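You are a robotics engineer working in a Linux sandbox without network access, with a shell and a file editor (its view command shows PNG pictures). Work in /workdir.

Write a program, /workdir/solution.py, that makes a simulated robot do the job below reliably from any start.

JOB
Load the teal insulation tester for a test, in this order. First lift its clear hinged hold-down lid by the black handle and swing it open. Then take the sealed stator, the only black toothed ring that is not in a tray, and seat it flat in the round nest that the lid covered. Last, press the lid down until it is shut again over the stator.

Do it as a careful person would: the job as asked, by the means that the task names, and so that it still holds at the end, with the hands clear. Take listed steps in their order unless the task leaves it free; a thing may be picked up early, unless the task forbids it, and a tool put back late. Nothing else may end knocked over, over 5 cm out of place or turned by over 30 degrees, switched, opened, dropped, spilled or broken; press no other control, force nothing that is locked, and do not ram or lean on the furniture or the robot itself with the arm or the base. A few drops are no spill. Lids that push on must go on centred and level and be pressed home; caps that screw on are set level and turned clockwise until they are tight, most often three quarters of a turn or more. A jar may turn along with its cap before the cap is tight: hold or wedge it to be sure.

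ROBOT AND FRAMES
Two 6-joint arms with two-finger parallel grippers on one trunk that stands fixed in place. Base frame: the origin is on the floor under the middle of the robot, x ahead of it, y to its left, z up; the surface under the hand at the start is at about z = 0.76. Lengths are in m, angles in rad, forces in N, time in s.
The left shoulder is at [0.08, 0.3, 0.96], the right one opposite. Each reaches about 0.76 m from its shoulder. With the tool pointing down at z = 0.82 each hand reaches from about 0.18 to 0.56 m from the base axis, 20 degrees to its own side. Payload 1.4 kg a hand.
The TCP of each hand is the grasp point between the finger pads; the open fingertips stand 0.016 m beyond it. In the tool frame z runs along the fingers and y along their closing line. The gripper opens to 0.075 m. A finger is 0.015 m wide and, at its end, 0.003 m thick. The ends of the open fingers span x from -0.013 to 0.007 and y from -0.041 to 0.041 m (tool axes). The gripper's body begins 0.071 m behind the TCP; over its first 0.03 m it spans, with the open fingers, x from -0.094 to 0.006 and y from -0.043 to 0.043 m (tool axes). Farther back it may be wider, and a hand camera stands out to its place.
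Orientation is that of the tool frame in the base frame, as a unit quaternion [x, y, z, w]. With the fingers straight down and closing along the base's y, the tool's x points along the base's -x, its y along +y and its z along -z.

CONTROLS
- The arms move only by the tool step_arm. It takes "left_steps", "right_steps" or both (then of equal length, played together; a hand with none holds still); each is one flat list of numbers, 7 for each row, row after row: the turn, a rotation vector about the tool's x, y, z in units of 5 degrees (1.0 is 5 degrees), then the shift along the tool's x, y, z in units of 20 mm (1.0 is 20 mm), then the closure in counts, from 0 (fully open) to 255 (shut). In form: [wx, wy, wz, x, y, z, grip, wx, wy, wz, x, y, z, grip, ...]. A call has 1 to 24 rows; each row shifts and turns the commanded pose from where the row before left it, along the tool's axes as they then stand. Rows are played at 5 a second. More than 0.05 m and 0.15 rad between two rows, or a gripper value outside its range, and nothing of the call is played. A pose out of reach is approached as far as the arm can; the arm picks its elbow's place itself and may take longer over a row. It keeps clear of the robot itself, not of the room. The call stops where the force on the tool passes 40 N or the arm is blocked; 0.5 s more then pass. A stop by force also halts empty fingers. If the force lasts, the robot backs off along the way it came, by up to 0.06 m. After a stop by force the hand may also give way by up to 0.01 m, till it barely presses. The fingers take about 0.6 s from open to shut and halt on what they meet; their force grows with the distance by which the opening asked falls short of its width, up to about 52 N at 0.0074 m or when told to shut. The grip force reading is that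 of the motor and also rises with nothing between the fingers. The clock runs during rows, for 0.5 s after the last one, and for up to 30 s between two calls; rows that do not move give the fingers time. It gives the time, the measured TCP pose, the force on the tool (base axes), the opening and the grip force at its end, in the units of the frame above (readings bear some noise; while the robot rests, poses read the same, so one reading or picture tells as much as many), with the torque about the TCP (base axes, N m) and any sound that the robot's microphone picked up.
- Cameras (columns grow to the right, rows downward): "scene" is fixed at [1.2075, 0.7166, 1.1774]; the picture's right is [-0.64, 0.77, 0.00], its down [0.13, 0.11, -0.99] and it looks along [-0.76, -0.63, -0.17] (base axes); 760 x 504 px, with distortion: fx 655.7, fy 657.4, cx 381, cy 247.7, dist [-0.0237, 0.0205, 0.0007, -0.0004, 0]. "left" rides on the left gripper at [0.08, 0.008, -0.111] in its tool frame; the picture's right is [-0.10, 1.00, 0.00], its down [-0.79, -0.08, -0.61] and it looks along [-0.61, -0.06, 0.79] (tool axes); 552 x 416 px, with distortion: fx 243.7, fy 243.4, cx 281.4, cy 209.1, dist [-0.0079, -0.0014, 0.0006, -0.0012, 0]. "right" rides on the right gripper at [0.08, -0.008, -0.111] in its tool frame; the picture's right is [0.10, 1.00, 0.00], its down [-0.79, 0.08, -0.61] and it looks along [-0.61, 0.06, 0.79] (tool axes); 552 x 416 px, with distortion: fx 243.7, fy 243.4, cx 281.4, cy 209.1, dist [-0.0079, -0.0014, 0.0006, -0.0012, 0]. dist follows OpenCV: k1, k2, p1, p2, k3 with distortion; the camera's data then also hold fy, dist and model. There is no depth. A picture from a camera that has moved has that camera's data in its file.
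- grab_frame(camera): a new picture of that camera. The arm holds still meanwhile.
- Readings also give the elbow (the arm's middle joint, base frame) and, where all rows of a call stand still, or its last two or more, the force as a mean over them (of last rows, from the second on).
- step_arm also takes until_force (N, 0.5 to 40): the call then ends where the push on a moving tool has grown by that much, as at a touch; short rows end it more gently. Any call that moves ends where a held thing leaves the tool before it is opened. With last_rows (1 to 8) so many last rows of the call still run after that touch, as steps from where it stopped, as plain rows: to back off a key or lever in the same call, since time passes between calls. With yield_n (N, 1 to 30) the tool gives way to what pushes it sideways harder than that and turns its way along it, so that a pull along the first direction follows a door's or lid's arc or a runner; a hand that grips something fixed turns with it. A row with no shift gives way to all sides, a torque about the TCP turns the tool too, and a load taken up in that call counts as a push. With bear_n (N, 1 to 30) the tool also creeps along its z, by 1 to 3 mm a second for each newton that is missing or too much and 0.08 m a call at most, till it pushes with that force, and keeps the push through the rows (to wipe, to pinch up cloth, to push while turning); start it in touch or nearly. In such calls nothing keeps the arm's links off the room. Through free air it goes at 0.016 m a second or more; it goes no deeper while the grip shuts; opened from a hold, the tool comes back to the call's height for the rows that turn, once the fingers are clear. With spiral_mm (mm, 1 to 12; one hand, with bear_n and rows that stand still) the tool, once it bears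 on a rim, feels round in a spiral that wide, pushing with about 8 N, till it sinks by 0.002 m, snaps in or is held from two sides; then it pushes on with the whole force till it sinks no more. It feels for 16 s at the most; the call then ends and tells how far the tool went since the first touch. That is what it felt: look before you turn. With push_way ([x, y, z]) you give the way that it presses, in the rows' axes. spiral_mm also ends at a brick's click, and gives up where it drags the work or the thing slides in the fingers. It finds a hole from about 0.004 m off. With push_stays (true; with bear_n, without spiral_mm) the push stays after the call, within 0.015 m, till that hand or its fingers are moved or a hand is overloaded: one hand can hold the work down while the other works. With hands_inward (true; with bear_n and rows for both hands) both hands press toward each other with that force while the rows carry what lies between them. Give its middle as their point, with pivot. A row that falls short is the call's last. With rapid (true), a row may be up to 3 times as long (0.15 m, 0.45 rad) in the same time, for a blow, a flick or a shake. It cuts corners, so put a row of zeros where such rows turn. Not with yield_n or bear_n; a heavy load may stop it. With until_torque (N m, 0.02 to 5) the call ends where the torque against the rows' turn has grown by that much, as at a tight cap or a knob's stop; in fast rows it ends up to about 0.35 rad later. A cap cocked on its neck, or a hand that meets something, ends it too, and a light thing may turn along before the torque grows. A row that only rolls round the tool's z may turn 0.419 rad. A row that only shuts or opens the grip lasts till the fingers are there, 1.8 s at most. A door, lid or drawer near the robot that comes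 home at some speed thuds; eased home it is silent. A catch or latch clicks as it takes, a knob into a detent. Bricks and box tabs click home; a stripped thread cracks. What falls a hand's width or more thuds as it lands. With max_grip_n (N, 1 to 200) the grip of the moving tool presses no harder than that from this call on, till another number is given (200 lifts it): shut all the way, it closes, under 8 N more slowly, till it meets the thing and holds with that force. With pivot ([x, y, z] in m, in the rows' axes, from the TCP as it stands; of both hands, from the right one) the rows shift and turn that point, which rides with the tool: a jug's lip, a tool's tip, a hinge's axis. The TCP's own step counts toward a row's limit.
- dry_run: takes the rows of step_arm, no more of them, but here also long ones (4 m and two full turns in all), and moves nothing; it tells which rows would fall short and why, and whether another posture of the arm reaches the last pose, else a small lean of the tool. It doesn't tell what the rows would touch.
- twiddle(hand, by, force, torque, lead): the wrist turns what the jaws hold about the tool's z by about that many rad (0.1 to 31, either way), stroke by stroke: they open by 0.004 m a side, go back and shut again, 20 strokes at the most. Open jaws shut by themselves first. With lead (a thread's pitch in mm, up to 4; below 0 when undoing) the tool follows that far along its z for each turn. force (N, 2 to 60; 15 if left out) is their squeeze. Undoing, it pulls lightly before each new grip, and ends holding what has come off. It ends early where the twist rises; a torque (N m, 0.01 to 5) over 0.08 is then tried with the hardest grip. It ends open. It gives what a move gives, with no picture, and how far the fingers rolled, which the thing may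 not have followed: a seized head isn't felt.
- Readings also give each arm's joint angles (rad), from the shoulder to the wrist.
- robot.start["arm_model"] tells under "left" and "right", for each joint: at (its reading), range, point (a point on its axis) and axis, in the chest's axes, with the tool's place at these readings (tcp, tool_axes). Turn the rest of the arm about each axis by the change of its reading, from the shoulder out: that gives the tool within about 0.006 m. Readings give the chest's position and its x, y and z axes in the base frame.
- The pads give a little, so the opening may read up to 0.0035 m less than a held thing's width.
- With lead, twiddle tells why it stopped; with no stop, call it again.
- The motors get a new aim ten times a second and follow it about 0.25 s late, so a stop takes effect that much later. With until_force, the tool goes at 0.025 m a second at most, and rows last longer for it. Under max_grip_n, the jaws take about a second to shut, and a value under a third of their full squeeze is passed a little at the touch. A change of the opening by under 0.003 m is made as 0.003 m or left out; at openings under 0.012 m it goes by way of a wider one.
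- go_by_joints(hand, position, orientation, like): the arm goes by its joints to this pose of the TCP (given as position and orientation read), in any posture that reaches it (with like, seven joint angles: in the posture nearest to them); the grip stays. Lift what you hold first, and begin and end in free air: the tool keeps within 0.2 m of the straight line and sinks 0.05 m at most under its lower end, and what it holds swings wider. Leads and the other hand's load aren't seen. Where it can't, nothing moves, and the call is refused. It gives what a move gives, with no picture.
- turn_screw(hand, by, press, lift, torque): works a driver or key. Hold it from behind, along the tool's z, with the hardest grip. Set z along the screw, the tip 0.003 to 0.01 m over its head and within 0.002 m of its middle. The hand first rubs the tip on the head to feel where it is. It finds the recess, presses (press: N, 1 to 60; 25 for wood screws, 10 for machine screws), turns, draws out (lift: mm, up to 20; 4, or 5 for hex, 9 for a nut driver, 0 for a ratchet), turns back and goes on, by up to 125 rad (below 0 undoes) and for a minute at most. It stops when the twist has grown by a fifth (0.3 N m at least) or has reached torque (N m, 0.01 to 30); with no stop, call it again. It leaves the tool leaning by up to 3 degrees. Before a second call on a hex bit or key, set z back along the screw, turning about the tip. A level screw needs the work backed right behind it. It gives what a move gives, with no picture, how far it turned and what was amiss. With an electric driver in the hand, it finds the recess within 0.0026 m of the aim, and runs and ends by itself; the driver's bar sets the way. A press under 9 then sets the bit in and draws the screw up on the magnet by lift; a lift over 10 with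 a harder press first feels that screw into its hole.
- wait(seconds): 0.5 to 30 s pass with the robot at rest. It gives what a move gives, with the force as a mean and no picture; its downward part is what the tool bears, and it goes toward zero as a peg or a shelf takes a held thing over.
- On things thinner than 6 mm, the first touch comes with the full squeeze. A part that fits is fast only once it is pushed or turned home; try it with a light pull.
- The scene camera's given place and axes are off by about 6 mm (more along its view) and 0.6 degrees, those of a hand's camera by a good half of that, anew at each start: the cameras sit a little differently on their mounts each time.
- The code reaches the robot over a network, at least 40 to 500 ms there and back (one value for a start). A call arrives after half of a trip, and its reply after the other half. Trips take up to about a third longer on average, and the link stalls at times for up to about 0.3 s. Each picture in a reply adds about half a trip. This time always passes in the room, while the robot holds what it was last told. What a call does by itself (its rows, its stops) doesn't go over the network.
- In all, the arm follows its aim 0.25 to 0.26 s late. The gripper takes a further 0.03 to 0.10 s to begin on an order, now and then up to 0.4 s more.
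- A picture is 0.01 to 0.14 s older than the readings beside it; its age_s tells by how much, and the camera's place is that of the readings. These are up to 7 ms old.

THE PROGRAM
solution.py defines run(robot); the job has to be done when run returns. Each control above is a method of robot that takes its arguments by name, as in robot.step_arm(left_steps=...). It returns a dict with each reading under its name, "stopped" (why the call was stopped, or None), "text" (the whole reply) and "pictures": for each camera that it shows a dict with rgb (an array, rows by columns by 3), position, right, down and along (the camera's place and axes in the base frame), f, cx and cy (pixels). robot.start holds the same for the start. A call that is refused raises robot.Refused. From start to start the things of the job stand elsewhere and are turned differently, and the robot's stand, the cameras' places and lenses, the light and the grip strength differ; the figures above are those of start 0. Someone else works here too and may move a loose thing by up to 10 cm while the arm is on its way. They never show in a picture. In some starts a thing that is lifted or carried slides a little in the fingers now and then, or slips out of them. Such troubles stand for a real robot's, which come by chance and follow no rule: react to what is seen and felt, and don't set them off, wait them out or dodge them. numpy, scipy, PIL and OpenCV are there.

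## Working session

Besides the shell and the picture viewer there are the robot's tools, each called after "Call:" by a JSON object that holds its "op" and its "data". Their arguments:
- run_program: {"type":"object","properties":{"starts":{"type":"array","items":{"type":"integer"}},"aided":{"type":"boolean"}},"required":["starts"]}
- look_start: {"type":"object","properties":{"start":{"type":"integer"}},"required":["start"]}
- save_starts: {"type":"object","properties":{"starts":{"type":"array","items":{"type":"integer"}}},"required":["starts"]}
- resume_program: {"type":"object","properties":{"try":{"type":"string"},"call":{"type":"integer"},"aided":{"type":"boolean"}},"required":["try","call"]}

Start 0 reads:
clock: 0.0
left_position: [0.3988, 0.3001, 0.8852]
left_orientation: [0.001, 1.0, -0.004, 0.004]
left_contact_force: [-1.2, -0.1, -0.1]
left_wrist_torque: [-0.03, 0.02, 0.02]
left_gripper_width: 0.075
left_grasp_force: 0.1
left_joint angles: [-0.003, 0.466, 0.0, 1.625, 1.042, 1.564, -0.005]
left_elbow: [0.1992, 0.3001, 1.1961]
right_position: [0.3975, -0.3028, 0.8841]
right_orientation: [-0.001, 1.0, -0.003, 0.001]
right_contact_force: [-0.3, -0.3, -0.7]
right_wrist_torque: [-0.03, 0.03, -0.01]
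right_gripper_width: 0.075
right_grasp_force: 0.2
right_joint angles: [-0.003, 0.468, 0.0, 1.628, 1.044, 1.578, -0.005]
right_elbow: [0.199, -0.301, 1.196]
chest position: [0.0001, -0.0003, 0.9599]
chest axes: [[1.0, 0.0, 0.0], [0.0, 1.0, 0.0], [0.0, 0.0, 1.0]]
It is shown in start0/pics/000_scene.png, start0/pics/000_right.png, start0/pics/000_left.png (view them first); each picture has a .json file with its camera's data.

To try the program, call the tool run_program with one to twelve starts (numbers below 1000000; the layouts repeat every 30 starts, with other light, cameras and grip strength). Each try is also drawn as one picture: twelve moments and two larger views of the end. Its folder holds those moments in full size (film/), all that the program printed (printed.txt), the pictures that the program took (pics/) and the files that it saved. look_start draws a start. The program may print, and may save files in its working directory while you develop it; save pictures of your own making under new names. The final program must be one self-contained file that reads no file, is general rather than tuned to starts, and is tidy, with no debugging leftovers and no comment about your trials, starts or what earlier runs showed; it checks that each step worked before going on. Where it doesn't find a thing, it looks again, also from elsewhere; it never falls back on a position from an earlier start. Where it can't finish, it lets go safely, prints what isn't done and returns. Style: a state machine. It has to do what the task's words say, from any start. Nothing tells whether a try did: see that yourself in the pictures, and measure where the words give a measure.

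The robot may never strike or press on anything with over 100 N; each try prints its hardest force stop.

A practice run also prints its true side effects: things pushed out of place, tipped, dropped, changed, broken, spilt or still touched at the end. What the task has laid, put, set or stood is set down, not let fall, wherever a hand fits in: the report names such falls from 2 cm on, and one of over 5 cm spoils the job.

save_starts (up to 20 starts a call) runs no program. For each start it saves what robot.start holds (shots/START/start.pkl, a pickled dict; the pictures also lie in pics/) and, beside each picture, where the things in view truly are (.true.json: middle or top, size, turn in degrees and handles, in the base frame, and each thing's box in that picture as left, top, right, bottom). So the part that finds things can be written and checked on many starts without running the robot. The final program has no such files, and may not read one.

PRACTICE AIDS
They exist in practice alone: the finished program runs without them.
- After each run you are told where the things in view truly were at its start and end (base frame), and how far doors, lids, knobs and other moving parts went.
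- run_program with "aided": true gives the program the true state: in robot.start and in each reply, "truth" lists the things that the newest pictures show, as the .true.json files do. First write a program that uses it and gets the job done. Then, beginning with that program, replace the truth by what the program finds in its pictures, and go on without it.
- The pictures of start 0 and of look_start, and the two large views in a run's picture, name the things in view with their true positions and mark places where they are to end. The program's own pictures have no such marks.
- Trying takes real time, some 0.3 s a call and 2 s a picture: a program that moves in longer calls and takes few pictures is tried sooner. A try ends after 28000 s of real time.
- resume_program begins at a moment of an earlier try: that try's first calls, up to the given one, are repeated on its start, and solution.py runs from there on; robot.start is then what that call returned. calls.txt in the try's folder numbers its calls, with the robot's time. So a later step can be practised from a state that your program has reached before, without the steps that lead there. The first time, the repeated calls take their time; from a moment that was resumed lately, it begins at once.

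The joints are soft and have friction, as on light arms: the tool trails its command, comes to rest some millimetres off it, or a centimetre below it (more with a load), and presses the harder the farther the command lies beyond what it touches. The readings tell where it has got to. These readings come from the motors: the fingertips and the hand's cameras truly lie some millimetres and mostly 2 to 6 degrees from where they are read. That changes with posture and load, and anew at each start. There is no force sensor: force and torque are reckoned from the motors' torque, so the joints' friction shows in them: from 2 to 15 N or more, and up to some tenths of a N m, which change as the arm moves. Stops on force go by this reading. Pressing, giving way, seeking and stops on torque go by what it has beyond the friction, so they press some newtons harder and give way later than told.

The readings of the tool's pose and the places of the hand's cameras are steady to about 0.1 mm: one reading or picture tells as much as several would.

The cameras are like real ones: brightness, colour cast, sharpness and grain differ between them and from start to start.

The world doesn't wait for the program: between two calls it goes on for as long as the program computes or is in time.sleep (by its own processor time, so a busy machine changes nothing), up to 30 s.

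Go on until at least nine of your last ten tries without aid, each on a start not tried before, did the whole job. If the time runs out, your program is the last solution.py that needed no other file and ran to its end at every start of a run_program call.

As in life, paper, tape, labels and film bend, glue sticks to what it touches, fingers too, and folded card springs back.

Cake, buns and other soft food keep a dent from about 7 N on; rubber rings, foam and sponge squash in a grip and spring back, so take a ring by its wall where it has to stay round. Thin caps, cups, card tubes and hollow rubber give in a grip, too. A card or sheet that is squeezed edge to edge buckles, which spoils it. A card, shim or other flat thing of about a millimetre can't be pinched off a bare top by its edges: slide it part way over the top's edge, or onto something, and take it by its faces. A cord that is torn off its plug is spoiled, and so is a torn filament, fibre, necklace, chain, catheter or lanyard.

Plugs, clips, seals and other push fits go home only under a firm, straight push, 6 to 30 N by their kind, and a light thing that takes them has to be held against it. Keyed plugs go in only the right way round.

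```bash
cd /workdir; ls -laR . | head -50; cat start0/pics/*.json; nproc; python3 -c "import cv2, scipy, numpy; print(cv2.__version__, scipy.__version__, numpy.__version__)"; python3 --version
```

```text
.:
total 16
drwxr-xr-x  4 agent agent 4096 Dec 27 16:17 .
drwxr-xr-x 22 root  root  4096 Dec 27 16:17 ..
drwxr-xr-x  2 agent agent 4096 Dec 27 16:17 pics
drwxr-xr-x  3 agent agent 4096 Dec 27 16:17 start0

./pics:
total 8
drwxr-xr-x 2 agent agent 4096 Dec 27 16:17 .
drwxr-xr-x 4 agent agent 4096 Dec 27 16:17 ..

./start0:
total 12
drwxr-xr-x 3 agent agent 4096 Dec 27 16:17 .
drwxr-xr-x 4 agent agent 4096 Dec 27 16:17 ..
drwxr-xr-x 2 agent agent 4096 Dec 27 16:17 pics

./start0/pics:
total 1164
drwxr-xr-x 2 agent agent   4096 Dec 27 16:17 .
drwxr-xr-x 3 agent agent   4096 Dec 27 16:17 ..
-rw-r--r-- 1 agent agent    279 Jan  1  1970 000_left.json
-rw-r--r-- 1 agent agent 298029 Jan  1  1970 000_left.png
-rw-r--r-- 1 agent agent    278 Jan  1  1970 000_right.json
-rw-r--r-- 1 agent agent 308766 Jan  1  1970 000_right.png
-rw-r--r-- 1 agent agent    276 Jan  1  1970 000_scene.json
-rw-r--r-- 1 agent agent 560412 Jan  1  1970 000_scene.png
{"position": [0.3175, 0.309, 0.9956], "right": [0.0984, 0.9952, -0.0079], "down": [0.7819, -0.0724, 0.6192], "along": [0.6157, -0.0671, -0.7852], "f": 243.7, "cx": 281.4, "cy": 209.1, "fy": 243.4, "dist": [-0.0079, -0.0014, 0.0006, -0.0012, 0], "model": "radial", "age_s": 0.021}{"position": [0.3161, -0.3104, 0.995], "right": [-0.0999, 0.995, -0.0084], "down": [0.7858, 0.0841, 0.6127], "along": [0.6103, 0.0546, -0.7902], "f": 243.7, "cx": 281.4, "cy": 209.1, "fy": 243.4, "dist": [-0.0079, -0.0014, 0.0006, -0.0012, 0], "model": "radial", "age_s": 0.027}{"position": [1.2075, 0.7166, 1.1774], "right": [-0.6358, 0.7719, 0.0], "down": [0.1291,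 0.1063, -0.9859], "along": [-0.761, -0.6268, -0.1672], "f": 655.7, "cx": 381.0, "cy": 247.7, "fy": 657.4, "dist": [-0.0237, 0.0205, 0.0007, -0.0004, 0], "model": "radial", "age_s": 0.024}2
4.12.0 1.16.1 2.3.5
Python 3.13.15
```

View /workdir/start0/pics/000_scene.png

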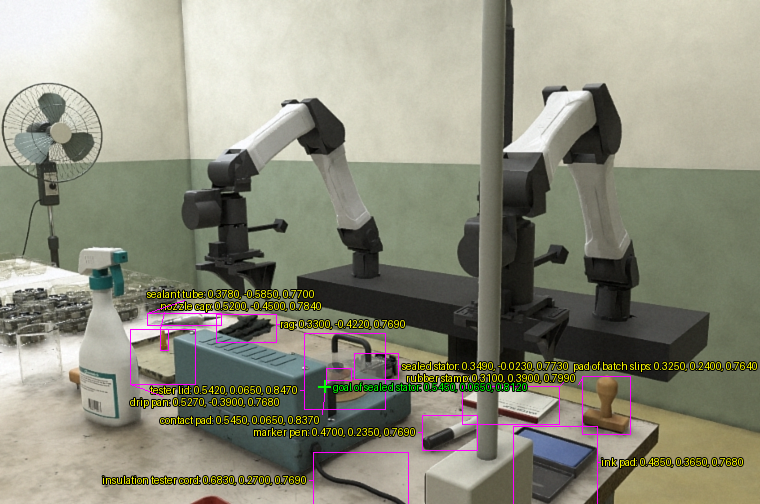

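View /workdir/start0/pics/000_right.png

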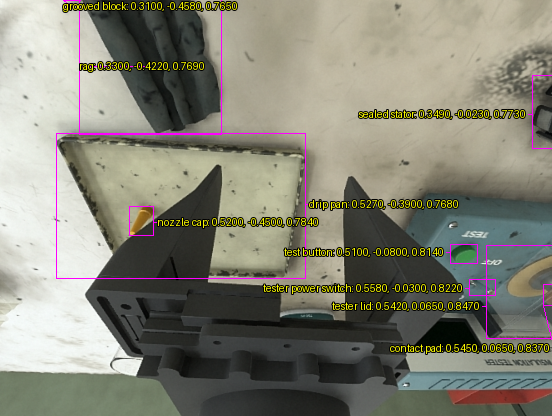

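View /workdir/start0/pics/000_left.png

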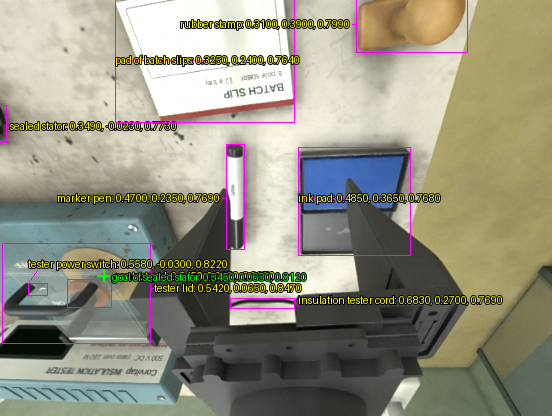

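Call:
{"op": "save_starts", "data": {"starts": [0,1,2,3,4,5,6,7,8,9,10,11,12,13,14,15,16,17,18,19]}}

```text
shots/0: start.pkl, pics/000_scene.true.json, pics/000_right.true.json, pics/000_left.true.json
shots/1: start.pkl, pics/000_scene.true.json, pics/000_right.true.json, pics/000_left.true.json
shots/2: start.pkl, pics/000_scene.true.json, pics/000_right.true.json, pics/000_left.true.json
shots/3: start.pkl, pics/000_scene.true.json, pics/000_right.true.json, pics/000_left.true.json
shots/4: start.pkl, pics/000_scene.true.json, pics/000_right.true.json, pics/000_left.true.json
shots/5: start.pkl, pics/000_scene.true.json, pics/000_right.true.json, pics/000_left.true.json
shots/6: start.pkl, pics/000_scene.true.json, pics/000_right.true.json, pics/000_left.true.json
shots/7: start.pkl, pics/000_scene.true.json, pics/000_right.true.json, pics/000_left.true.json
shots/8: start.pkl, pics/000_scene.true.json, pics/000_right.true.json, pics/000_left.true.json
shots/9: start.pkl, pics/000_scene.true.json, pics/000_right.true.json, pics/000_left.true.json
shots/10: start.pkl, pics/000_scene.true.json, pics/000_right.true.json, pics/000_left.true.json
shots/11: start.pkl, pics/000_scene.true.json, pics/000_right.true.json, pics/000_left.true.json
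shots/12: start.pkl, pics/000_scene.true.json, pics/000_right.true.json, pics/000_left.true.json
shots/13: start.pkl, pics/000_scene.true.json, pics/000_right.true.json, pics/000_left.true.json
shots/14: start.pkl, pics/000_scene.true.json, pics/000_right.true.json, pics/000_left.true.json
shots/15: start.pkl, pics/000_scene.true.json, pics/000_right.true.json, pics/000_left.true.json
shots/16: start.pkl, pics/000_scene.true.json, pics/000_right.true.json, pics/000_left.true.json
shots/17: start.pkl, pics/000_scene.true.json, pics/000_right.true.json, pics/000_left.true.json
shots/18: start.pkl, pics/000_scene.true.json, pics/000_right.true.json, pics/000_left.true.json
shots/19: start.pkl, pics/000_scene.true.json, pics/000_right.true.json, pics/000_left.true.json
```

Call:
{"op": "look_start", "data": {"start": 1}}

```text
clock: 0.0
left_position: [0.3978, 0.3008, 0.8849]
left_orientation: [0.003, 1.0, 0.003, 0.002]
left_contact_force: [-0.6, -0.4, 0.8]
left_wrist_torque: [0.06, 0.0, -0.01]
left_gripper_width: 0.075
left_grasp_force: 0.1
left_joint angles: [0.002, 0.466, 0.0, 1.627, 1.044, 1.578, -0.005]
left_elbow: [0.1991, 0.2999, 1.1959]
right_position: [0.3963, -0.303, 0.8842]
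right_orientation: [0.0, 1.0, -0.003, -0.002]
right_contact_force: [-1.2, 0.8, 0.5]
right_wrist_torque: [-0.04, -0.01, 0.01]
right_gripper_width: 0.075
right_grasp_force: 0.0
right_joint angles: [-0.005, 0.468, 0.0, 1.628, 1.049, 1.578, -0.005]
right_elbow: [0.199, -0.3009, 1.196]
chest position: [-0.0, -0.0001, 0.96]
chest axes: [[1.0, 0.0, 0.0], [0.0, 1.0, 0.0], [0.0, 0.0, 1.0]]
pictures: runs/002_start1/pics/000_scene.png, runs/002_start1/pics/000_right.png, runs/002_start1/pics/000_left.png
```

Call:
{"op": "save_starts", "data": {"starts": [20,21,22,23,24,25,26,27,28,29]}}

```text
shots/20: start.pkl, pics/000_scene.true.json, pics/000_right.true.json, pics/000_left.true.json
shots/21: start.pkl, pics/000_scene.true.json, pics/000_right.true.json, pics/000_left.true.json
shots/22: start.pkl, pics/000_scene.true.json, pics/000_right.true.json, pics/000_left.true.json
shots/23: start.pkl, pics/000_scene.true.json, pics/000_right.true.json, pics/000_left.true.json
shots/24: start.pkl, pics/000_scene.true.json, pics/000_right.true.json, pics/000_left.true.json
shots/25: start.pkl, pics/000_scene.true.json, pics/000_right.true.json, pics/000_left.true.json
shots/26: start.pkl, pics/000_scene.true.json, pics/000_right.true.json, pics/000_left.true.json
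shots/27: start.pkl, pics/000_scene.true.json, pics/000_right.true.json, pics/000_left.true.json
shots/28: start.pkl, pics/000_scene.true.json, pics/000_right.true.json, pics/000_left.true.json
shots/29: start.pkl, pics/000_scene.true.json, pics/000_right.true.json, pics/000_left.true.json
```

```bash
cd /workdir; ls -R shots/0; cat shots/0/pics/000_scene.true.json; echo; python3 -c "
import pickle
d=pickle.load(open('shots/0/start.pkl','rb'))
for k,v in d.items():
    if k=='pictures':
        for c,p in v.items(): print(c,{a:(b if a!='rgb' else b.shape) for a,b in p.items()})
    else: print(k,':',v)
"
```

```text
shots/0:
pics
start.pkl

shots/0/pics:
000_left.json
000_left.png
000_left.true.json
000_right.json
000_right.png
000_right.true.json
000_scene.json
000_scene.png
000_scene.true.json
{"time_s": 0.0, "things": [{"name": "tester lid", "centre": [0.542, 0.065, 0.847], "handles": [[0.51, 0.065, 0.882]], "moves": "turns", "axis": [0.0, 1.0, 0.0], "pivot": [0.617, 0.065, 0.85], "now": -0.0, "shut_open": [0.0, 95.0], "box": [304, 333, 385, 409]}, {"name": "sealed stator", "centre": [0.349, -0.023, 0.773], "size": [0.08, 0.08, 0.026], "yaw": 28.0, "tilt": 0, "foot_top_z": [0.76, 0.786], "box": [354, 353, 398, 379]}, {"name": "tester nest", "top": [0.545, 0.065, 0.812], "size": [0.088, 0.088], "yaw": -90.0}, {"name": "ink pad", "centre": [0.485, 0.365, 0.768], "size": [0.11, 0.144, 0.016], "yaw": -90.0, "tilt": 0, "foot_top_z": [0.76, 0.776], "box": [513, 426, 597, 504]}, {"name": "marker pen", "centre": [0.47, 0.235, 0.769], "size": [0.135, 0.02, 0.018], "yaw": -8.0, "tilt": 0, "foot_top_z": [0.76, 0.778], "box": [422, 415, 477, 450]}, {"name": "pad of batch slips", "centre": [0.325, 0.24, 0.764], "size": [0.128, 0.09, 0.009], "yaw": -86.0, "tilt": 0, "foot_top_z":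 [0.76, 0.769], "box": [462, 386, 559, 424]}, {"name": "rubber stamp", "centre": [0.31, 0.39, 0.799], "size": [0.062, 0.03, 0.078], "yaw": -86.0, "tilt": 0, "foot_top_z": [0.76, 0.838], "box": [582, 376, 630, 434]}, {"name": "rag", "centre": [0.33, -0.422, 0.769], "corners": [[0.418, -0.413, 0.766], [0.397, -0.359, 0.76], [0.24, -0.469, 0.764], [0.281, -0.518, 0.765]], "top_z": 0.786, "own_corners": [[0.25, -0.411, 0.761], [0.256, -0.497, 0.77], [0.418, -0.413, 0.766], [0.397, -0.359, 0.76]], "lies_open": 0.58, "box": [216, 314, 276, 342]}, {"name": "drip pan", "centre": [0.527, -0.39, 0.768], "size": [0.235, 0.2, 0.016], "yaw": -88.0, "tilt": 0, "foot_top_z": [0.76, 0.776], "box": [130, 329, 195, 384]}, {"name": "grooved block", "centre": [0.31, -0.458, 0.765], "size": [0.022, 0.025, 0.01], "yaw": -63.0, "tilt": 0, "foot_top_z": [0.76, 0.77]}, {"name": "nozzle cap", "centre": [0.52, -0.45, 0.784], "size": [0.014, 0.014, 0.04], "yaw": -90.0, "tilt": 0, "foot_top_z": [0.764, 0.804], "box": [160, 329, 168, 350]}, {"name": "test button", "centre": [0.51, -0.08, 0.814], "handles": [[0.51, -0.08, 0.819]], "moves": "slides", "axis": [0.0, 0.0, -1.0], "now": -0.0, "shut_open": [0.0, 0.004]}, {"name": "contact pad", "centre": [0.545, 0.065, 0.837], "moves": "slides", "axis": [0.0, 0.0, 1.0], "now": -0.0, "shut_open": [0.0, 0.003], "box": [326, 368, 351, 380]}, {"name": "insulation tester cord", "centre": [0.683, 0.27, 0.769], "corners": [[0.71, 0.372, 0.805], [0.708, 0.373, 0.791], [0.67, 0.147, 0.79], [0.67, 0.147, 0.79]], "top_z": 0.805, "box": [313, 452, 408, 505]}, {"name": "sealant tube", "centre": [0.378, -0.585, 0.77], "size": [0.025, 0.038, 0.171], "yaw": 122.0, "tilt": 84, "foot_top_z": [0.748, 0.791], "box": [147, 313, 221, 325]}, {"name": "tester power switch", "centre":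 [0.558, -0.03, 0.822], "handles": [[0.554, -0.03, 0.832]], "moves": "turns", "axis": [0.0, 1.0, 0.0], "pivot": [0.564, -0.03, 0.81], "now": -0.0, "shut_open": [0.0, 50.0]}]}
stopped : None
text : clock: 0.0
left_position: [0.3988, 0.3001, 0.8852]
left_orientation: [0.001, 1.0, -0.004, 0.004]
left_contact_force: [-1.2, -0.1, -0.1]
left_wrist_torque: [-0.03, 0.02, 0.02]
left_gripper_width: 0.075
left_grasp_force: 0.1
left_joint angles: [-0.003, 0.466, 0.0, 1.625, 1.042, 1.564, -0.005]
left_elbow: [0.1992, 0.3001, 1.1961]
right_position: [0.3975, -0.3028, 0.8841]
right_orientation: [-0.001, 1.0, -0.003, 0.001]
right_contact_force: [-0.3, -0.3, -0.7]
right_wrist_torque: [-0.03, 0.03, -0.01]
right_gripper_width: 0.075
right_grasp_force: 0.2
right_joint angles: [-0.003, 0.468, 0.0, 1.628, 1.044, 1.578, -0.005]
right_elbow: [0.199, -0.301, 1.196]
chest position: [0.0001, -0.0003, 0.9599]
chest axes: [[1.0, 0.0, 0.0], [0.0, 1.0, 0.0], [0.0, 0.0, 1.0]]
clock : 0.0
left_position : [0.3988, 0.3001, 0.8852]
left_orientation : [0.001, 1.0, -0.004, 0.004]
left_contact_force : [-1.2, -0.1, -0.1]
left_wrist_torque : [-0.03, 0.02, 0.02]
left_gripper_width : 0.075
left_grasp_force : 0.1
left_joint angles : [-0.003, 0.466, 0.0, 1.625, 1.042, 1.564, -0.005]
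left_elbow : [0.1992, 0.3001, 1.1961]
right_position : [0.3975, -0.3028, 0.8841]
right_orientation : [-0.001, 1.0, -0.003, 0.001]
right_contact_force : [-0.3, -0.3, -0.7]
right_wrist_torque : [-0.03, 0.03, -0.01]
right_gripper_width : 0.075
right_grasp_force : 0.2
right_joint angles : [-0.003, 0.468, 0.0, 1.628, 1.044, 1.578, -0.005]
right_elbow : [0.199, -0.301, 1.196]
chest position : [0.0001, -0.0003, 0.9599]
chest axes : [[1.0, 0.0, 0.0], [0.0, 1.0, 0.0], [0.0, 0.0, 1.0]]
scene {'position': array([1.2075, 0.7166, 1.1774]), 'right': array([-0.6358,  0.7719,  0.    ]), 'down': array([ 0.1291,  0.1063, -0.9859]), 'along': array([-0.761 , -0.6268, -0.1672]), 'f': 655.7, 'cx': 381.0, 'cy': 247.7, 'fy': 657.4, 'dist': array([-0.0237,  0.0205,  0.0007, -0.0004,  0.    ]), 'model': 'radial', 'age_s': 0.024, 'rgb': (504, 760, 3)}
right {'position': array([ 0.3161, -0.3104,  0.995 ]), 'right': array([-0.0999,  0.995 , -0.0084]), 'down': array([0.7858, 0.0841, 0.6127]), 'along': array([ 0.6103,  0.0546, -0.7902]), 'f': 243.7, 'cx': 281.4, 'cy': 209.1, 'fy': 243.4, 'dist': array([-0.0079, -0.0014,  0.0006, -0.0012,  0.    ]), 'model': 'radial', 'age_s': 0.027, 'rgb': (416, 552, 3)}
left {'position': array([0.3175, 0.309 , 0.9956]), 'right': array([ 0.0984,  0.9952, -0.0079]), 'down': array([ 0.7819, -0.0724,  0.6192]), 'along': array([ 0.6157, -0.0671, -0.7852]), 'f': 243.7, 'cx': 281.4, 'cy': 209.1, 'fy': 243.4, 'dist': array([-0.0079, -0.0014,  0.0006, -0.0012,  0.    ]), 'model': 'radial', 'age_s': 0.021, 'rgb': (416, 552, 3)}
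arm_model : {'left': {'at': [-0.00384, 0.4667, 0.0, 1.62577, 1.04161, 1.56312, -0.00524], 'range': [[-2.58309, 3.01942], [-1.53589, 2.05949], [0.0, 0.0], [0.03491, 3.05433], [-1.53589, 1.53589], [0.03491, 3.10669], [-2.05949, 2.05949]], 'point': [[0.06, 0.3, -0.0409], [0.08, 0.3001, 0.0], [0.08, 0.3001, 0.0], [0.1988, 0.3005, 0.2358], [0.4411, 0.3014, 0.1657], [0.4811, 0.3016, 0.092], [0.4419, 0.3012, 0.0564]], 'axis': [[0.0, 0.0, -1.0], [-0.0038, 1.0, 0.0], [0.0, 0.0, 0.0], [-0.0038, 1.0, 0.0], [-0.0038, 1.0, 0.0], [1.0, 0.0038, 0.0077], [-0.0077, 0.0077, 0.9999]], 'slides': [False, False, False, False, False, False, False], 'tcp': [0.3989, 0.3002, -0.0749], 'tool_axes': [[-1.0, 0.0015, -0.0077], [0.0016, 1.0, -0.0077], [0.0077, -0.0077, -0.9999]]}, 'right': {'at': [-0.00384, 0.4681, 0.0, 1.62822, 1.04388, 1.57778, -0.00593], 'range': [[-2.58309, 3.01942], [-1.53589, 2.05949], [0.0, 0.0], [0.03491, 3.05433], [-1.53589, 1.53589], [0.03491, 3.10669], [-2.05949, 2.05949]], 'point': [[0.06, -0.3, -0.0409], [0.08, -0.3001, 0.0], [0.08, -0.3001, 0.0], [0.1991, -0.3005, 0.2356], [0.4412, -0.3015, 0.1646], [0.4808, -0.3016, 0.0906], [0.4413, -0.3017, 0.0553]], 'axis': [[0.0, 0.0, 1.0], [0.0039, 1.0, 0.0], [0.0, 0.0, 0.0], [0.0039, 1.0, 0.0], [0.0039, 1.0, 0.0], [-1.0, 0.0039, -0.0012], [0.0012, -0.0071, -1.0]], 'slides': [False, False, False, False, False, False, False], 'tcp': [0.3975, -0.3027, -0.0758], 'tool_axes': [[-1.0, -0.0021, -0.0012], [-0.0021, 1.0, -0.0071], [0.0012, -0.0071, -1.0]]}}
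```

View /workdir/runs/002_start1/pics/000_scene.png

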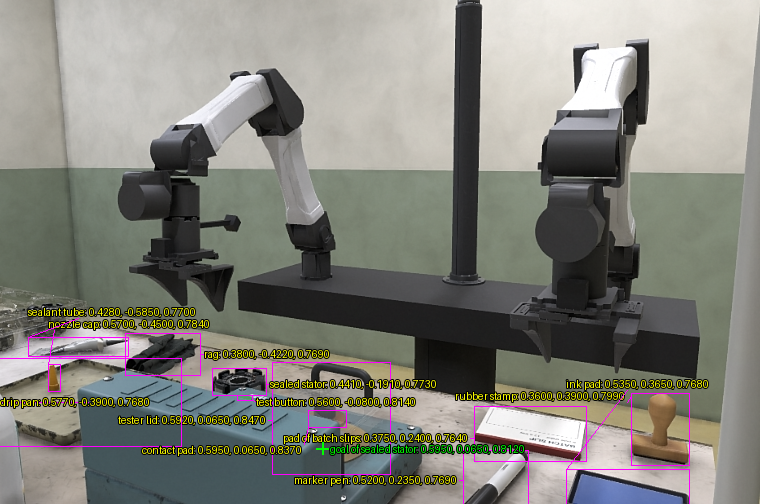

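```bash
cd /workdir; python3 -c "
import pickle,json,glob
for s in range(30):
    d=pickle.load(open(f'shots/{s}/start.pkl','rb'))
    T={}
    for c in ['scene','left','right']:
        for t in json.load(open(f'shots/{s}/pics/000_{c}.true.json'))['things']:
            T.setdefault(t['name'],t)
    l=T.get('tester lid',{}); st=T.get('sealed stator',{}); n=T.get('tester nest',{})
    print(s,'lid',l.get('handles'),l.get('pivot'),l.get('axis'),l.get('shut_open'),'| nest',n.get('top'),n.get('size'),n.get('yaw'),'| st',st.get('centre'),st.get('size'),st.get('yaw'),'| cam',d['pictures']['scene']['position'],d['pictures']['scene']['f'], d['pictures']['left']['f'],d['left_position'], d['chest position'])
print(T.keys())
"
python3 -c "
from PIL import Image
import numpy as np
for k in range(2):
  W=Image.new('RGB',(760*3//2*1+380*1,252*4))
  for i in range(16):
    s=k*16+i
    if s>=30: break
    im=Image.open(f'/workdir/shots/{s}/pics/000_scene.png').resize((380,252))
    W.paste(im,((i%4)*380,(i//4)*252))
  W.save(f'/workdir/pics/scenes{k}.png')
"
```

```text
0 lid [[0.51, 0.065, 0.882]] [0.617, 0.065, 0.85] [0.0, 1.0, 0.0] [0.0, 95.0] | nest [0.545, 0.065, 0.812] [0.088, 0.088] -90.0 | st [0.349, -0.023, 0.773] [0.08, 0.08, 0.026] 28.0 | cam [1.2075 0.7166 1.1774] 655.7 243.7 [0.3988, 0.3001, 0.8852] [0.0001, -0.0003, 0.9599]
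1 lid [[0.56, 0.065, 0.882]] [0.667, 0.065, 0.85] [0.0, 1.0, 0.0] [0.0, 95.0] | nest [0.595, 0.065, 0.812] [0.088, 0.088] -90.0 | st [0.441, -0.191, 0.773] [0.08, 0.08, 0.026] 125.0 | cam [1.0826 0.3784 1.1186] 573.1 243.7 [0.3978, 0.3008, 0.8849] [-0.0, -0.0001, 0.96]
2 lid [[0.56, 0.065, 0.882]] [0.667, 0.065, 0.85] [0.0, 1.0, 0.0] [0.0, 95.0] | nest [0.595, 0.065, 0.812] [0.088, 0.088] -90.0 | st [0.428, -0.097, 0.773] [0.08, 0.08, 0.026] 47.0 | cam [ 0.6717 -0.7156  1.1354] 586.4 243.7 [0.3977, 0.3004, 0.8852] [-0.0001, -0.0001, 0.96]
3 lid [[0.51, 0.065, 0.882]] [0.617, 0.065, 0.85] [0.0, 1.0, 0.0] [0.0, 95.0] | nest [0.545, 0.065, 0.812] [0.088, 0.088] -90.0 | st [0.328, -0.197, 0.773] [0.08, 0.08, 0.026] 6.0 | cam [1.2289 0.6003 1.3842] 655.7 243.7 [0.3976, 0.297, 0.8855] [0.0, 0.0001, 0.9599]
4 lid [[0.46, 0.065, 0.882]] [0.567, 0.065, 0.85] [0.0, 1.0, 0.0] [0.0, 95.0] | nest [0.495, 0.065, 0.812] [0.088, 0.088] -90.0 | st [0.249, -0.019, 0.773] [0.08, 0.08, 0.026] 23.0 | cam [0.9365 0.3575 1.2765] 655.7 243.7 [0.3977, 0.2977, 0.8855] [-0.0, -0.0001, 0.9601]
5 lid [[0.51, 0.065, 0.882]] [0.617, 0.065, 0.85] [0.0, 1.0, 0.0] [0.0, 95.0] | nest [0.545, 0.065, 0.812] [0.088, 0.088] -90.0 | st [0.391, -0.012, 0.773] [0.08, 0.08, 0.026] 108.0 | cam [1.0394 0.3603 1.1241] 573.5 243.7 [0.3974, 0.3021, 0.8852] [-0.0001, 0.0, 0.9599]
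6 lid [[0.51, 0.115, 0.882]] [0.617, 0.115, 0.85] [0.0, 1.0, 0.0] [0.0, 95.0] | nest [0.545, 0.115, 0.812] [0.088, 0.088] -90.0 | st [0.363, 0.035, 0.773] [0.08, 0.08, 0.026] -169.0 | cam [ 0.8583 -0.5557  1.2579] 655.7 243.7 [0.3981, 0.2979, 0.886] [-0.0002, 0.0, 0.9601]
7 lid [[0.56, 0.065, 0.882]] [0.667, 0.065, 0.85] [0.0, 1.0, 0.0] [0.0, 95.0] | nest [0.595, 0.065, 0.812] [0.088, 0.088] -90.0 | st [0.422, -0.149, 0.773] [0.08, 0.08, 0.026] -164.0 | cam [1.0327 0.3949 1.2396] 630.5 243.7 [0.3955, 0.2975, 0.8875] [0.0002, -0.0001, 0.9599]
8 lid [[0.46, 0.015, 0.882]] [0.567, 0.015, 0.85] [0.0, 1.0, 0.0] [0.0, 95.0] | nest [0.495, 0.015, 0.812] [0.088, 0.088] -90.0 | st [0.254, -0.23, 0.773] [0.08, 0.08, 0.026] 56.0 | cam [1.0208 0.2621 1.1176] 577.9 243.7 [0.3978, 0.2979, 0.8851] [0.0002, 0.0001, 0.96]
9 lid [[0.51, 0.115, 0.882]] [0.617, 0.115, 0.85] [0.0, 1.0, 0.0] [0.0, 95.0] | nest [0.545, 0.115, 0.812] [0.088, 0.088] -90.0 | st [0.357, 0.061, 0.773] [0.08, 0.08, 0.026] 170.0 | cam [0.8867 0.5683 1.1569] 570.3 243.7 [0.3974, 0.3028, 0.8863] [0.0, 0.0001, 0.9598]
10 lid [[0.46, 0.015, 0.882]] [0.567, 0.015, 0.85] [0.0, 1.0, 0.0] [0.0, 95.0] | nest [0.495, 0.015, 0.812] [0.088, 0.088] -90.0 | st [0.24, -0.169, 0.773] [0.08, 0.08, 0.026] -38.0 | cam [0.9078 0.47   1.1134] 589.4 243.7 [0.3977, 0.2997, 0.8854] [-0.0001, 0.0001, 0.96]
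11 lid [[0.51, 0.065, 0.882]] [0.617, 0.065, 0.85] [0.0, 1.0, 0.0] [0.0, 95.0] | nest [0.545, 0.065, 0.812] [0.088, 0.088] -90.0 | st [0.314, -0.145, 0.773] [0.08, 0.08, 0.026] 14.0 | cam [1.0242 0.3222 1.2286] 624.4 243.7 [0.3993, 0.303, 0.8858] [0.0003, 0.0002, 0.9601]
12 lid [[0.56, 0.065, 0.882]] [0.667, 0.065, 0.85] [0.0, 1.0, 0.0] [0.0, 95.0] | nest [0.595, 0.065, 0.812] [0.088, 0.088] -90.0 | st [0.367, -0.08, 0.773] [0.08, 0.08, 0.026] -42.0 | cam [0.955  0.5461 1.1074] 571.7 243.7 [0.3991, 0.3032, 0.8846] [0.0002, -0.0, 0.96]
13 lid [[0.51, 0.065, 0.882]] [0.617, 0.065, 0.85] [0.0, 1.0, 0.0] [0.0, 95.0] | nest None None None | st [0.294, -0.096, 0.773] [0.08, 0.08, 0.026] -5.0 | cam [-0.1638 -0.9369  1.4578] 655.7 243.7 [0.3981, 0.3024, 0.8857] [0.0001, 0.0, 0.9599]
14 lid [[0.46, 0.065, 0.882]] [0.567, 0.065, 0.85] [0.0, 1.0, 0.0] [0.0, 95.0] | nest None None None | st [0.235, -0.048, 0.773] [0.08, 0.08, 0.026] -104.0 | cam [1.2828 0.4618 1.3111] 655.7 243.7 [0.3978, 0.2968, 0.8851] [-0.0002, -0.0001, 0.9603]
15 lid [[0.51, 0.065, 0.882]] [0.617, 0.065, 0.85] [0.0, 1.0, 0.0] [0.0, 95.0] | nest [0.545, 0.065, 0.812] [0.088, 0.088] -90.0 | st [0.342, -0.161, 0.773] [0.08, 0.08, 0.026] -95.0 | cam [1.0283 0.3553 1.1637] 586.0 243.7 [0.3943, 0.3003, 0.8939] [-0.0001, 0.0001, 0.96]
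16 lid [[0.56, 0.065, 0.882]] [0.667, 0.065, 0.85] [0.0, 1.0, 0.0] [0.0, 95.0] | nest [0.595, 0.065, 0.812] [0.088, 0.088] -90.0 | st [0.445, 0.022, 0.773] [0.08, 0.08, 0.026] -168.0 | cam [ 0.911  -0.5288  1.2649] 655.7 243.7 [0.3981, 0.3009, 0.8843] [-0.0, 0.0001, 0.96]
17 lid [[0.56, 0.015, 0.882]] [0.667, 0.015, 0.85] [0.0, 1.0, 0.0] [0.0, 95.0] | nest [0.595, 0.015, 0.812] [0.088, 0.088] -90.0 | st [0.376, -0.17, 0.773] [0.08, 0.08, 0.026] -134.0 | cam [0.9614 0.4545 1.2852] 655.7 243.7 [0.3973, 0.2982, 0.8853] [0.0, -0.0, 0.96]
18 lid [[0.51, 0.115, 0.882]] [0.617, 0.115, 0.85] [0.0, 1.0, 0.0] [0.0, 95.0] | nest [0.545, 0.115, 0.812] [0.088, 0.088] -90.0 | st [0.31, 0.008, 0.773] [0.08, 0.08, 0.026] -53.0 | cam [0.8816 0.569  1.1741] 577.6 243.7 [0.3993, 0.3009, 0.8907] [0.0001, -0.0, 0.9599]
19 lid [[0.46, 0.115, 0.882]] [0.567, 0.115, 0.85] [0.0, 1.0, 0.0] [0.0, 95.0] | nest [0.495, 0.115, 0.812] [0.088, 0.088] -90.0 | st [0.258, 0.076, 0.773] [0.08, 0.08, 0.026] -8.0 | cam [1.1873 0.5636 1.4518] 655.7 243.7 [0.3996, 0.3, 0.8851] [-0.0001, -0.0002, 0.9599]
20 lid [[0.56, 0.065, 0.882]] [0.667, 0.065, 0.85] [0.0, 1.0, 0.0] [0.0, 95.0] | nest [0.595, 0.065, 0.812] [0.088, 0.088] -90.0 | st [0.427, -0.059, 0.773] [0.08, 0.08, 0.026] -137.0 | cam [0.9638 0.4579 1.2877] 655.7 243.7 [0.3948, 0.2992, 0.8871] [0.0, -0.0, 0.9599]
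21 lid [[0.51, 0.065, 0.882]] [0.617, 0.065, 0.85] [0.0, 1.0, 0.0] [0.0, 95.0] | nest [0.545, 0.065, 0.812] [0.088, 0.088] -90.0 | st [0.294, -0.195, 0.773] [0.08, 0.08, 0.026] 180.0 | cam [1.0298 0.3232 1.2039] 606.2 243.7 [0.3968, 0.3004, 0.8859] [-0.0001, 0.0, 0.9598]
22 lid [[0.56, 0.065, 0.882]] [0.667, 0.065, 0.85] [0.0, 1.0, 0.0] [0.0, 95.0] | nest [0.595, 0.065, 0.812] [0.088, 0.088] -90.0 | st [0.365, -0.075, 0.773] [0.08, 0.08, 0.026] -166.0 | cam [0.948  0.5297 1.1868] 599.4 243.7 [0.397, 0.3033, 0.8861] [0.0001, 0.0, 0.9599]
23 lid [[0.56, 0.065, 0.882]] [0.667, 0.065, 0.85] [0.0, 1.0, 0.0] [0.0, 95.0] | nest [0.595, 0.065, 0.812] [0.088, 0.088] -90.0 | st [0.337, -0.106, 0.773] [0.08, 0.08, 0.026] 100.0 | cam [1.0446 0.4106 1.1623] 582.2 243.7 [0.3979, 0.2973, 0.8852] [-0.0001, -0.0001, 0.9601]
24 lid [[0.51, 0.015, 0.882]] [0.617, 0.015, 0.85] [0.0, 1.0, 0.0] [0.0, 95.0] | nest [0.545, 0.015, 0.812] [0.088, 0.088] -90.0 | st [0.331, -0.174, 0.773] [0.08, 0.08, 0.026] 83.0 | cam [1.072  0.8171 1.2889] 655.7 243.7 [0.3975, 0.2995, 0.8854] [-0.0, -0.0, 0.96]
25 lid [[0.51, 0.065, 0.882]] [0.617, 0.065, 0.85] [0.0, 1.0, 0.0] [0.0, 95.0] | nest [0.545, 0.065, 0.812] [0.088, 0.088] -90.0 | st [0.29, -0.12, 0.773] [0.08, 0.08, 0.026] -53.0 | cam [0.9976 0.3386 1.2751] 655.7 243.7 [0.3977, 0.2997, 0.8848] [0.0001, 0.0001, 0.9599]
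26 lid [[0.56, 0.115, 0.882]] [0.667, 0.115, 0.85] [0.0, 1.0, 0.0] [0.0, 95.0] | nest [0.595, 0.115, 0.812] [0.088, 0.088] -90.0 | st [0.391, -0.153, 0.773] [0.08, 0.08, 0.026] -127.0 | cam [0.978  0.4967 1.2293] 606.0 243.7 [0.3973, 0.3025, 0.8849] [-0.0, -0.0002, 0.96]
27 lid [[0.51, 0.115, 0.882]] [0.617, 0.115, 0.85] [0.0, 1.0, 0.0] [0.0, 95.0] | nest [0.545, 0.115, 0.812] [0.088, 0.088] -90.0 | st [0.298, 0.065, 0.773] [0.08, 0.08, 0.026] 32.0 | cam [0.949  0.5084 1.1315] 558.5 243.7 [0.3996, 0.2991, 0.8857] [0.0, 0.0001, 0.96]
28 lid [[0.46, 0.115, 0.882]] [0.567, 0.115, 0.85] [0.0, 1.0, 0.0] [0.0, 95.0] | nest [0.495, 0.115, 0.812] [0.088, 0.088] -90.0 | st [0.298, -0.097, 0.773] [0.08, 0.08, 0.026] 28.0 | cam [ 0.0555 -0.7328  1.1984] 655.7 243.7 [0.3975, 0.2977, 0.885] [0.0002, -0.0, 0.9598]
29 lid [[0.46, 0.015, 0.882]] [0.567, 0.015, 0.85] [0.0, 1.0, 0.0] [0.0, 95.0] | nest [0.495, 0.015, 0.812] [0.088, 0.088] -90.0 | st [0.336, -0.174, 0.773] [0.08, 0.08, 0.026] 137.0 | cam [0.9127 0.4103 1.2673] 655.7 243.7 [0.3968, 0.2997, 0.8855] [0.0001, -0.0, 0.96]
dict_keys(['tester lid', 'sealed stator', 'tester nest', 'ink pad', 'marker pen', 'rubber stamp', 'test button', 'drip pan', 'pad of batch slips', 'nozzle cap', 'rag', 'tester power switch', 'insulation tester cord', 'contact pad', 'parts brush', 'solvent spray'])
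```

View /workdir/pics/scenes0.png

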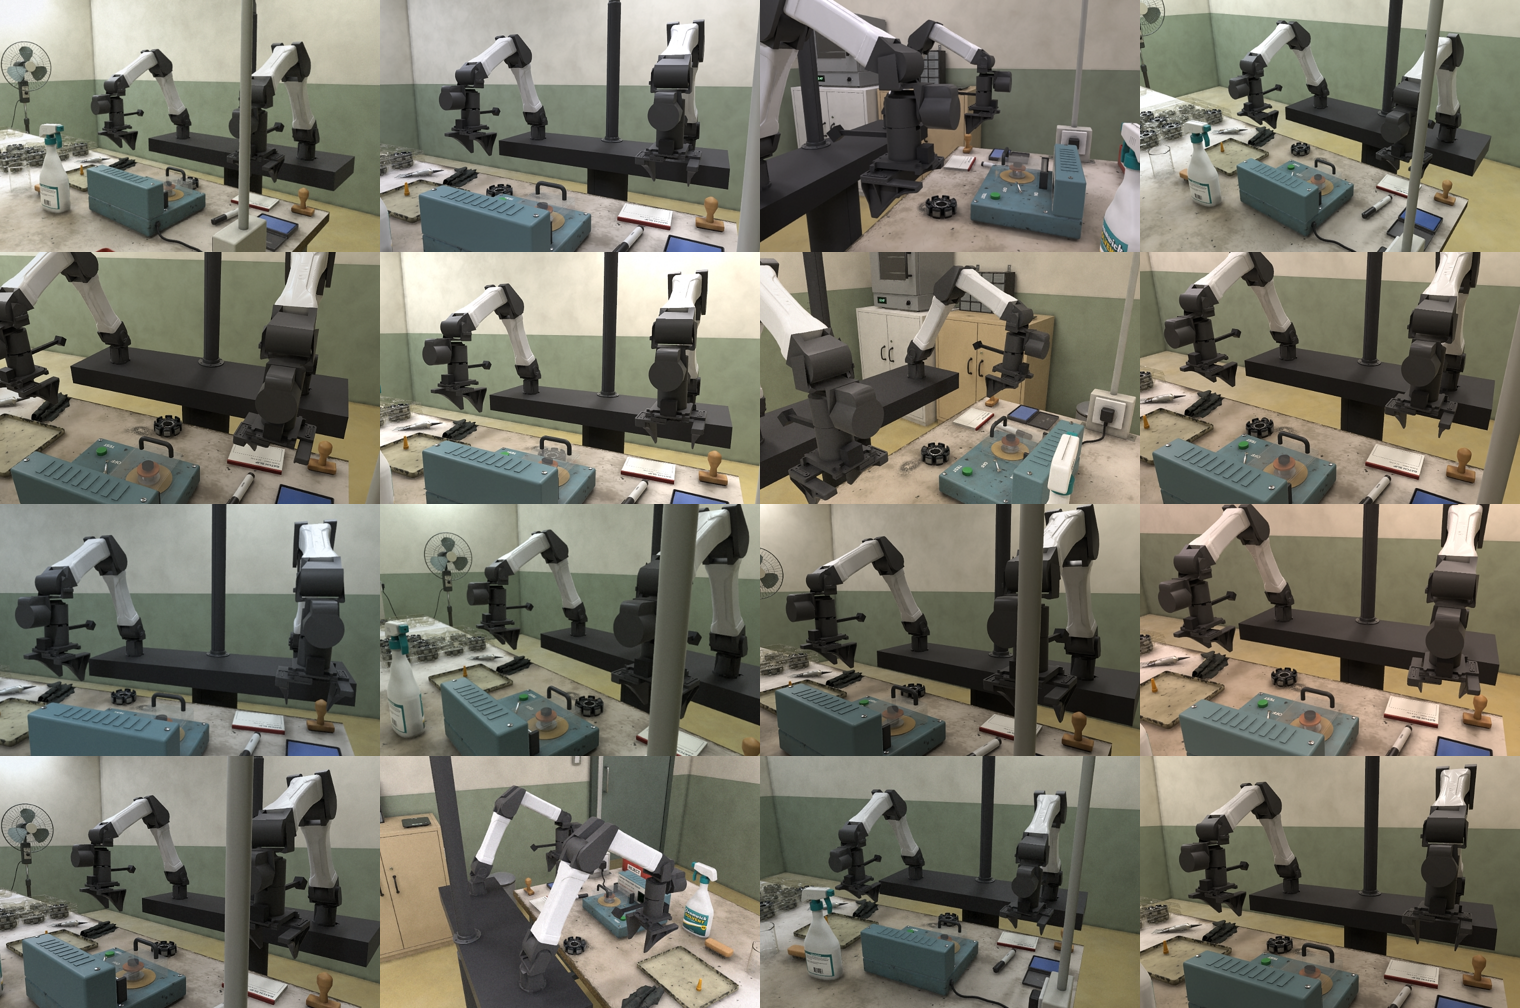

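View /workdir/pics/scenes1.png

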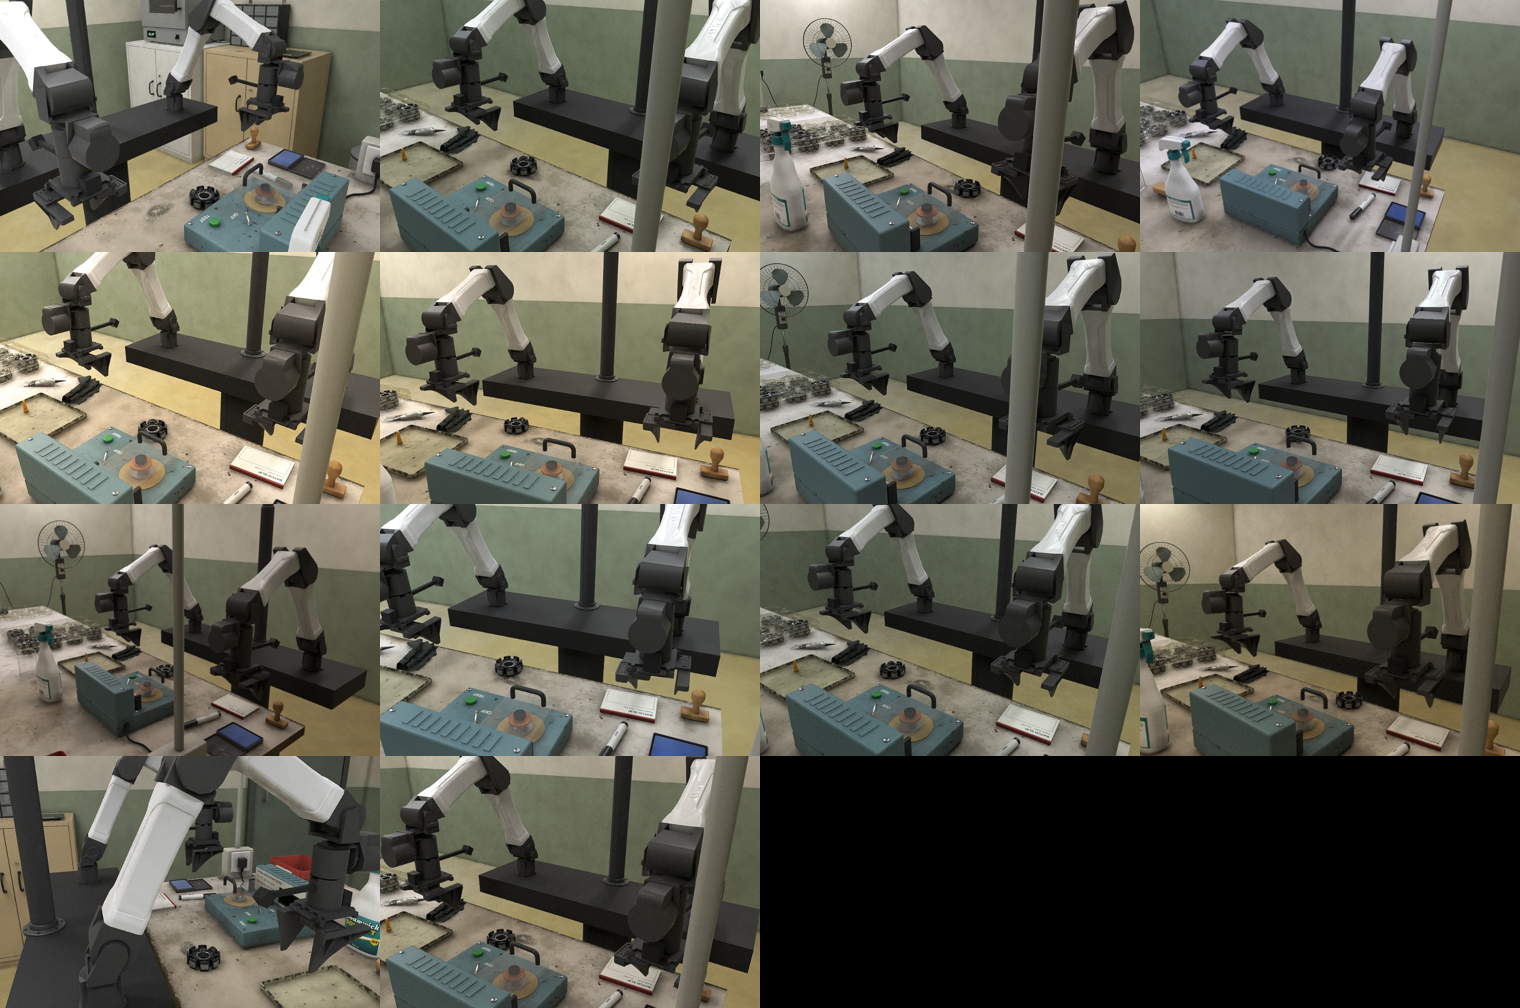

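```bash
cd /workdir; python3 -c "
from PIL import Image
import json
W=Image.new('RGB',(1500,1000))
for i,s in enumerate([2,6,16,4,25,28]):
    im=Image.open(f'shots/{s}/pics/000_scene.png')
    T={t['name']:t for t in json.load(open(f'shots/{s}/pics/000_scene.true.json'))['things']}
    b=T['tester lid']['box']; cx=(b[0]+b[2])//2; cy=(b[1]+b[3])//2
    W.paste(im.crop((cx-83,cy-83,cx+83,cy+83)).resize((500,500),Image.LANCZOS),((i%3)*500,(i//3)*500))
W.save('pics/z_lid.png')
W=Image.new('RGB',(1500,1000))
for i,s in enumerate([2,6,16,4,25,28]):
    im=Image.open(f'shots/{s}/pics/000_scene.png')
    T={t['name']:t for t in json.load(open(f'shots/{s}/pics/000_scene.true.json'))['things']}
    b=T['sealed stator']['box']; cx=(b[0]+b[2])//2; cy=(b[1]+b[3])//2
    W.paste(im.crop((cx-45,cy-45,cx+45,cy+45)).resize((500,500),Image.LANCZOS),((i%3)*500,(i//3)*500))
W.save('pics/z_st.png')
"
```

```text
(no output)
```

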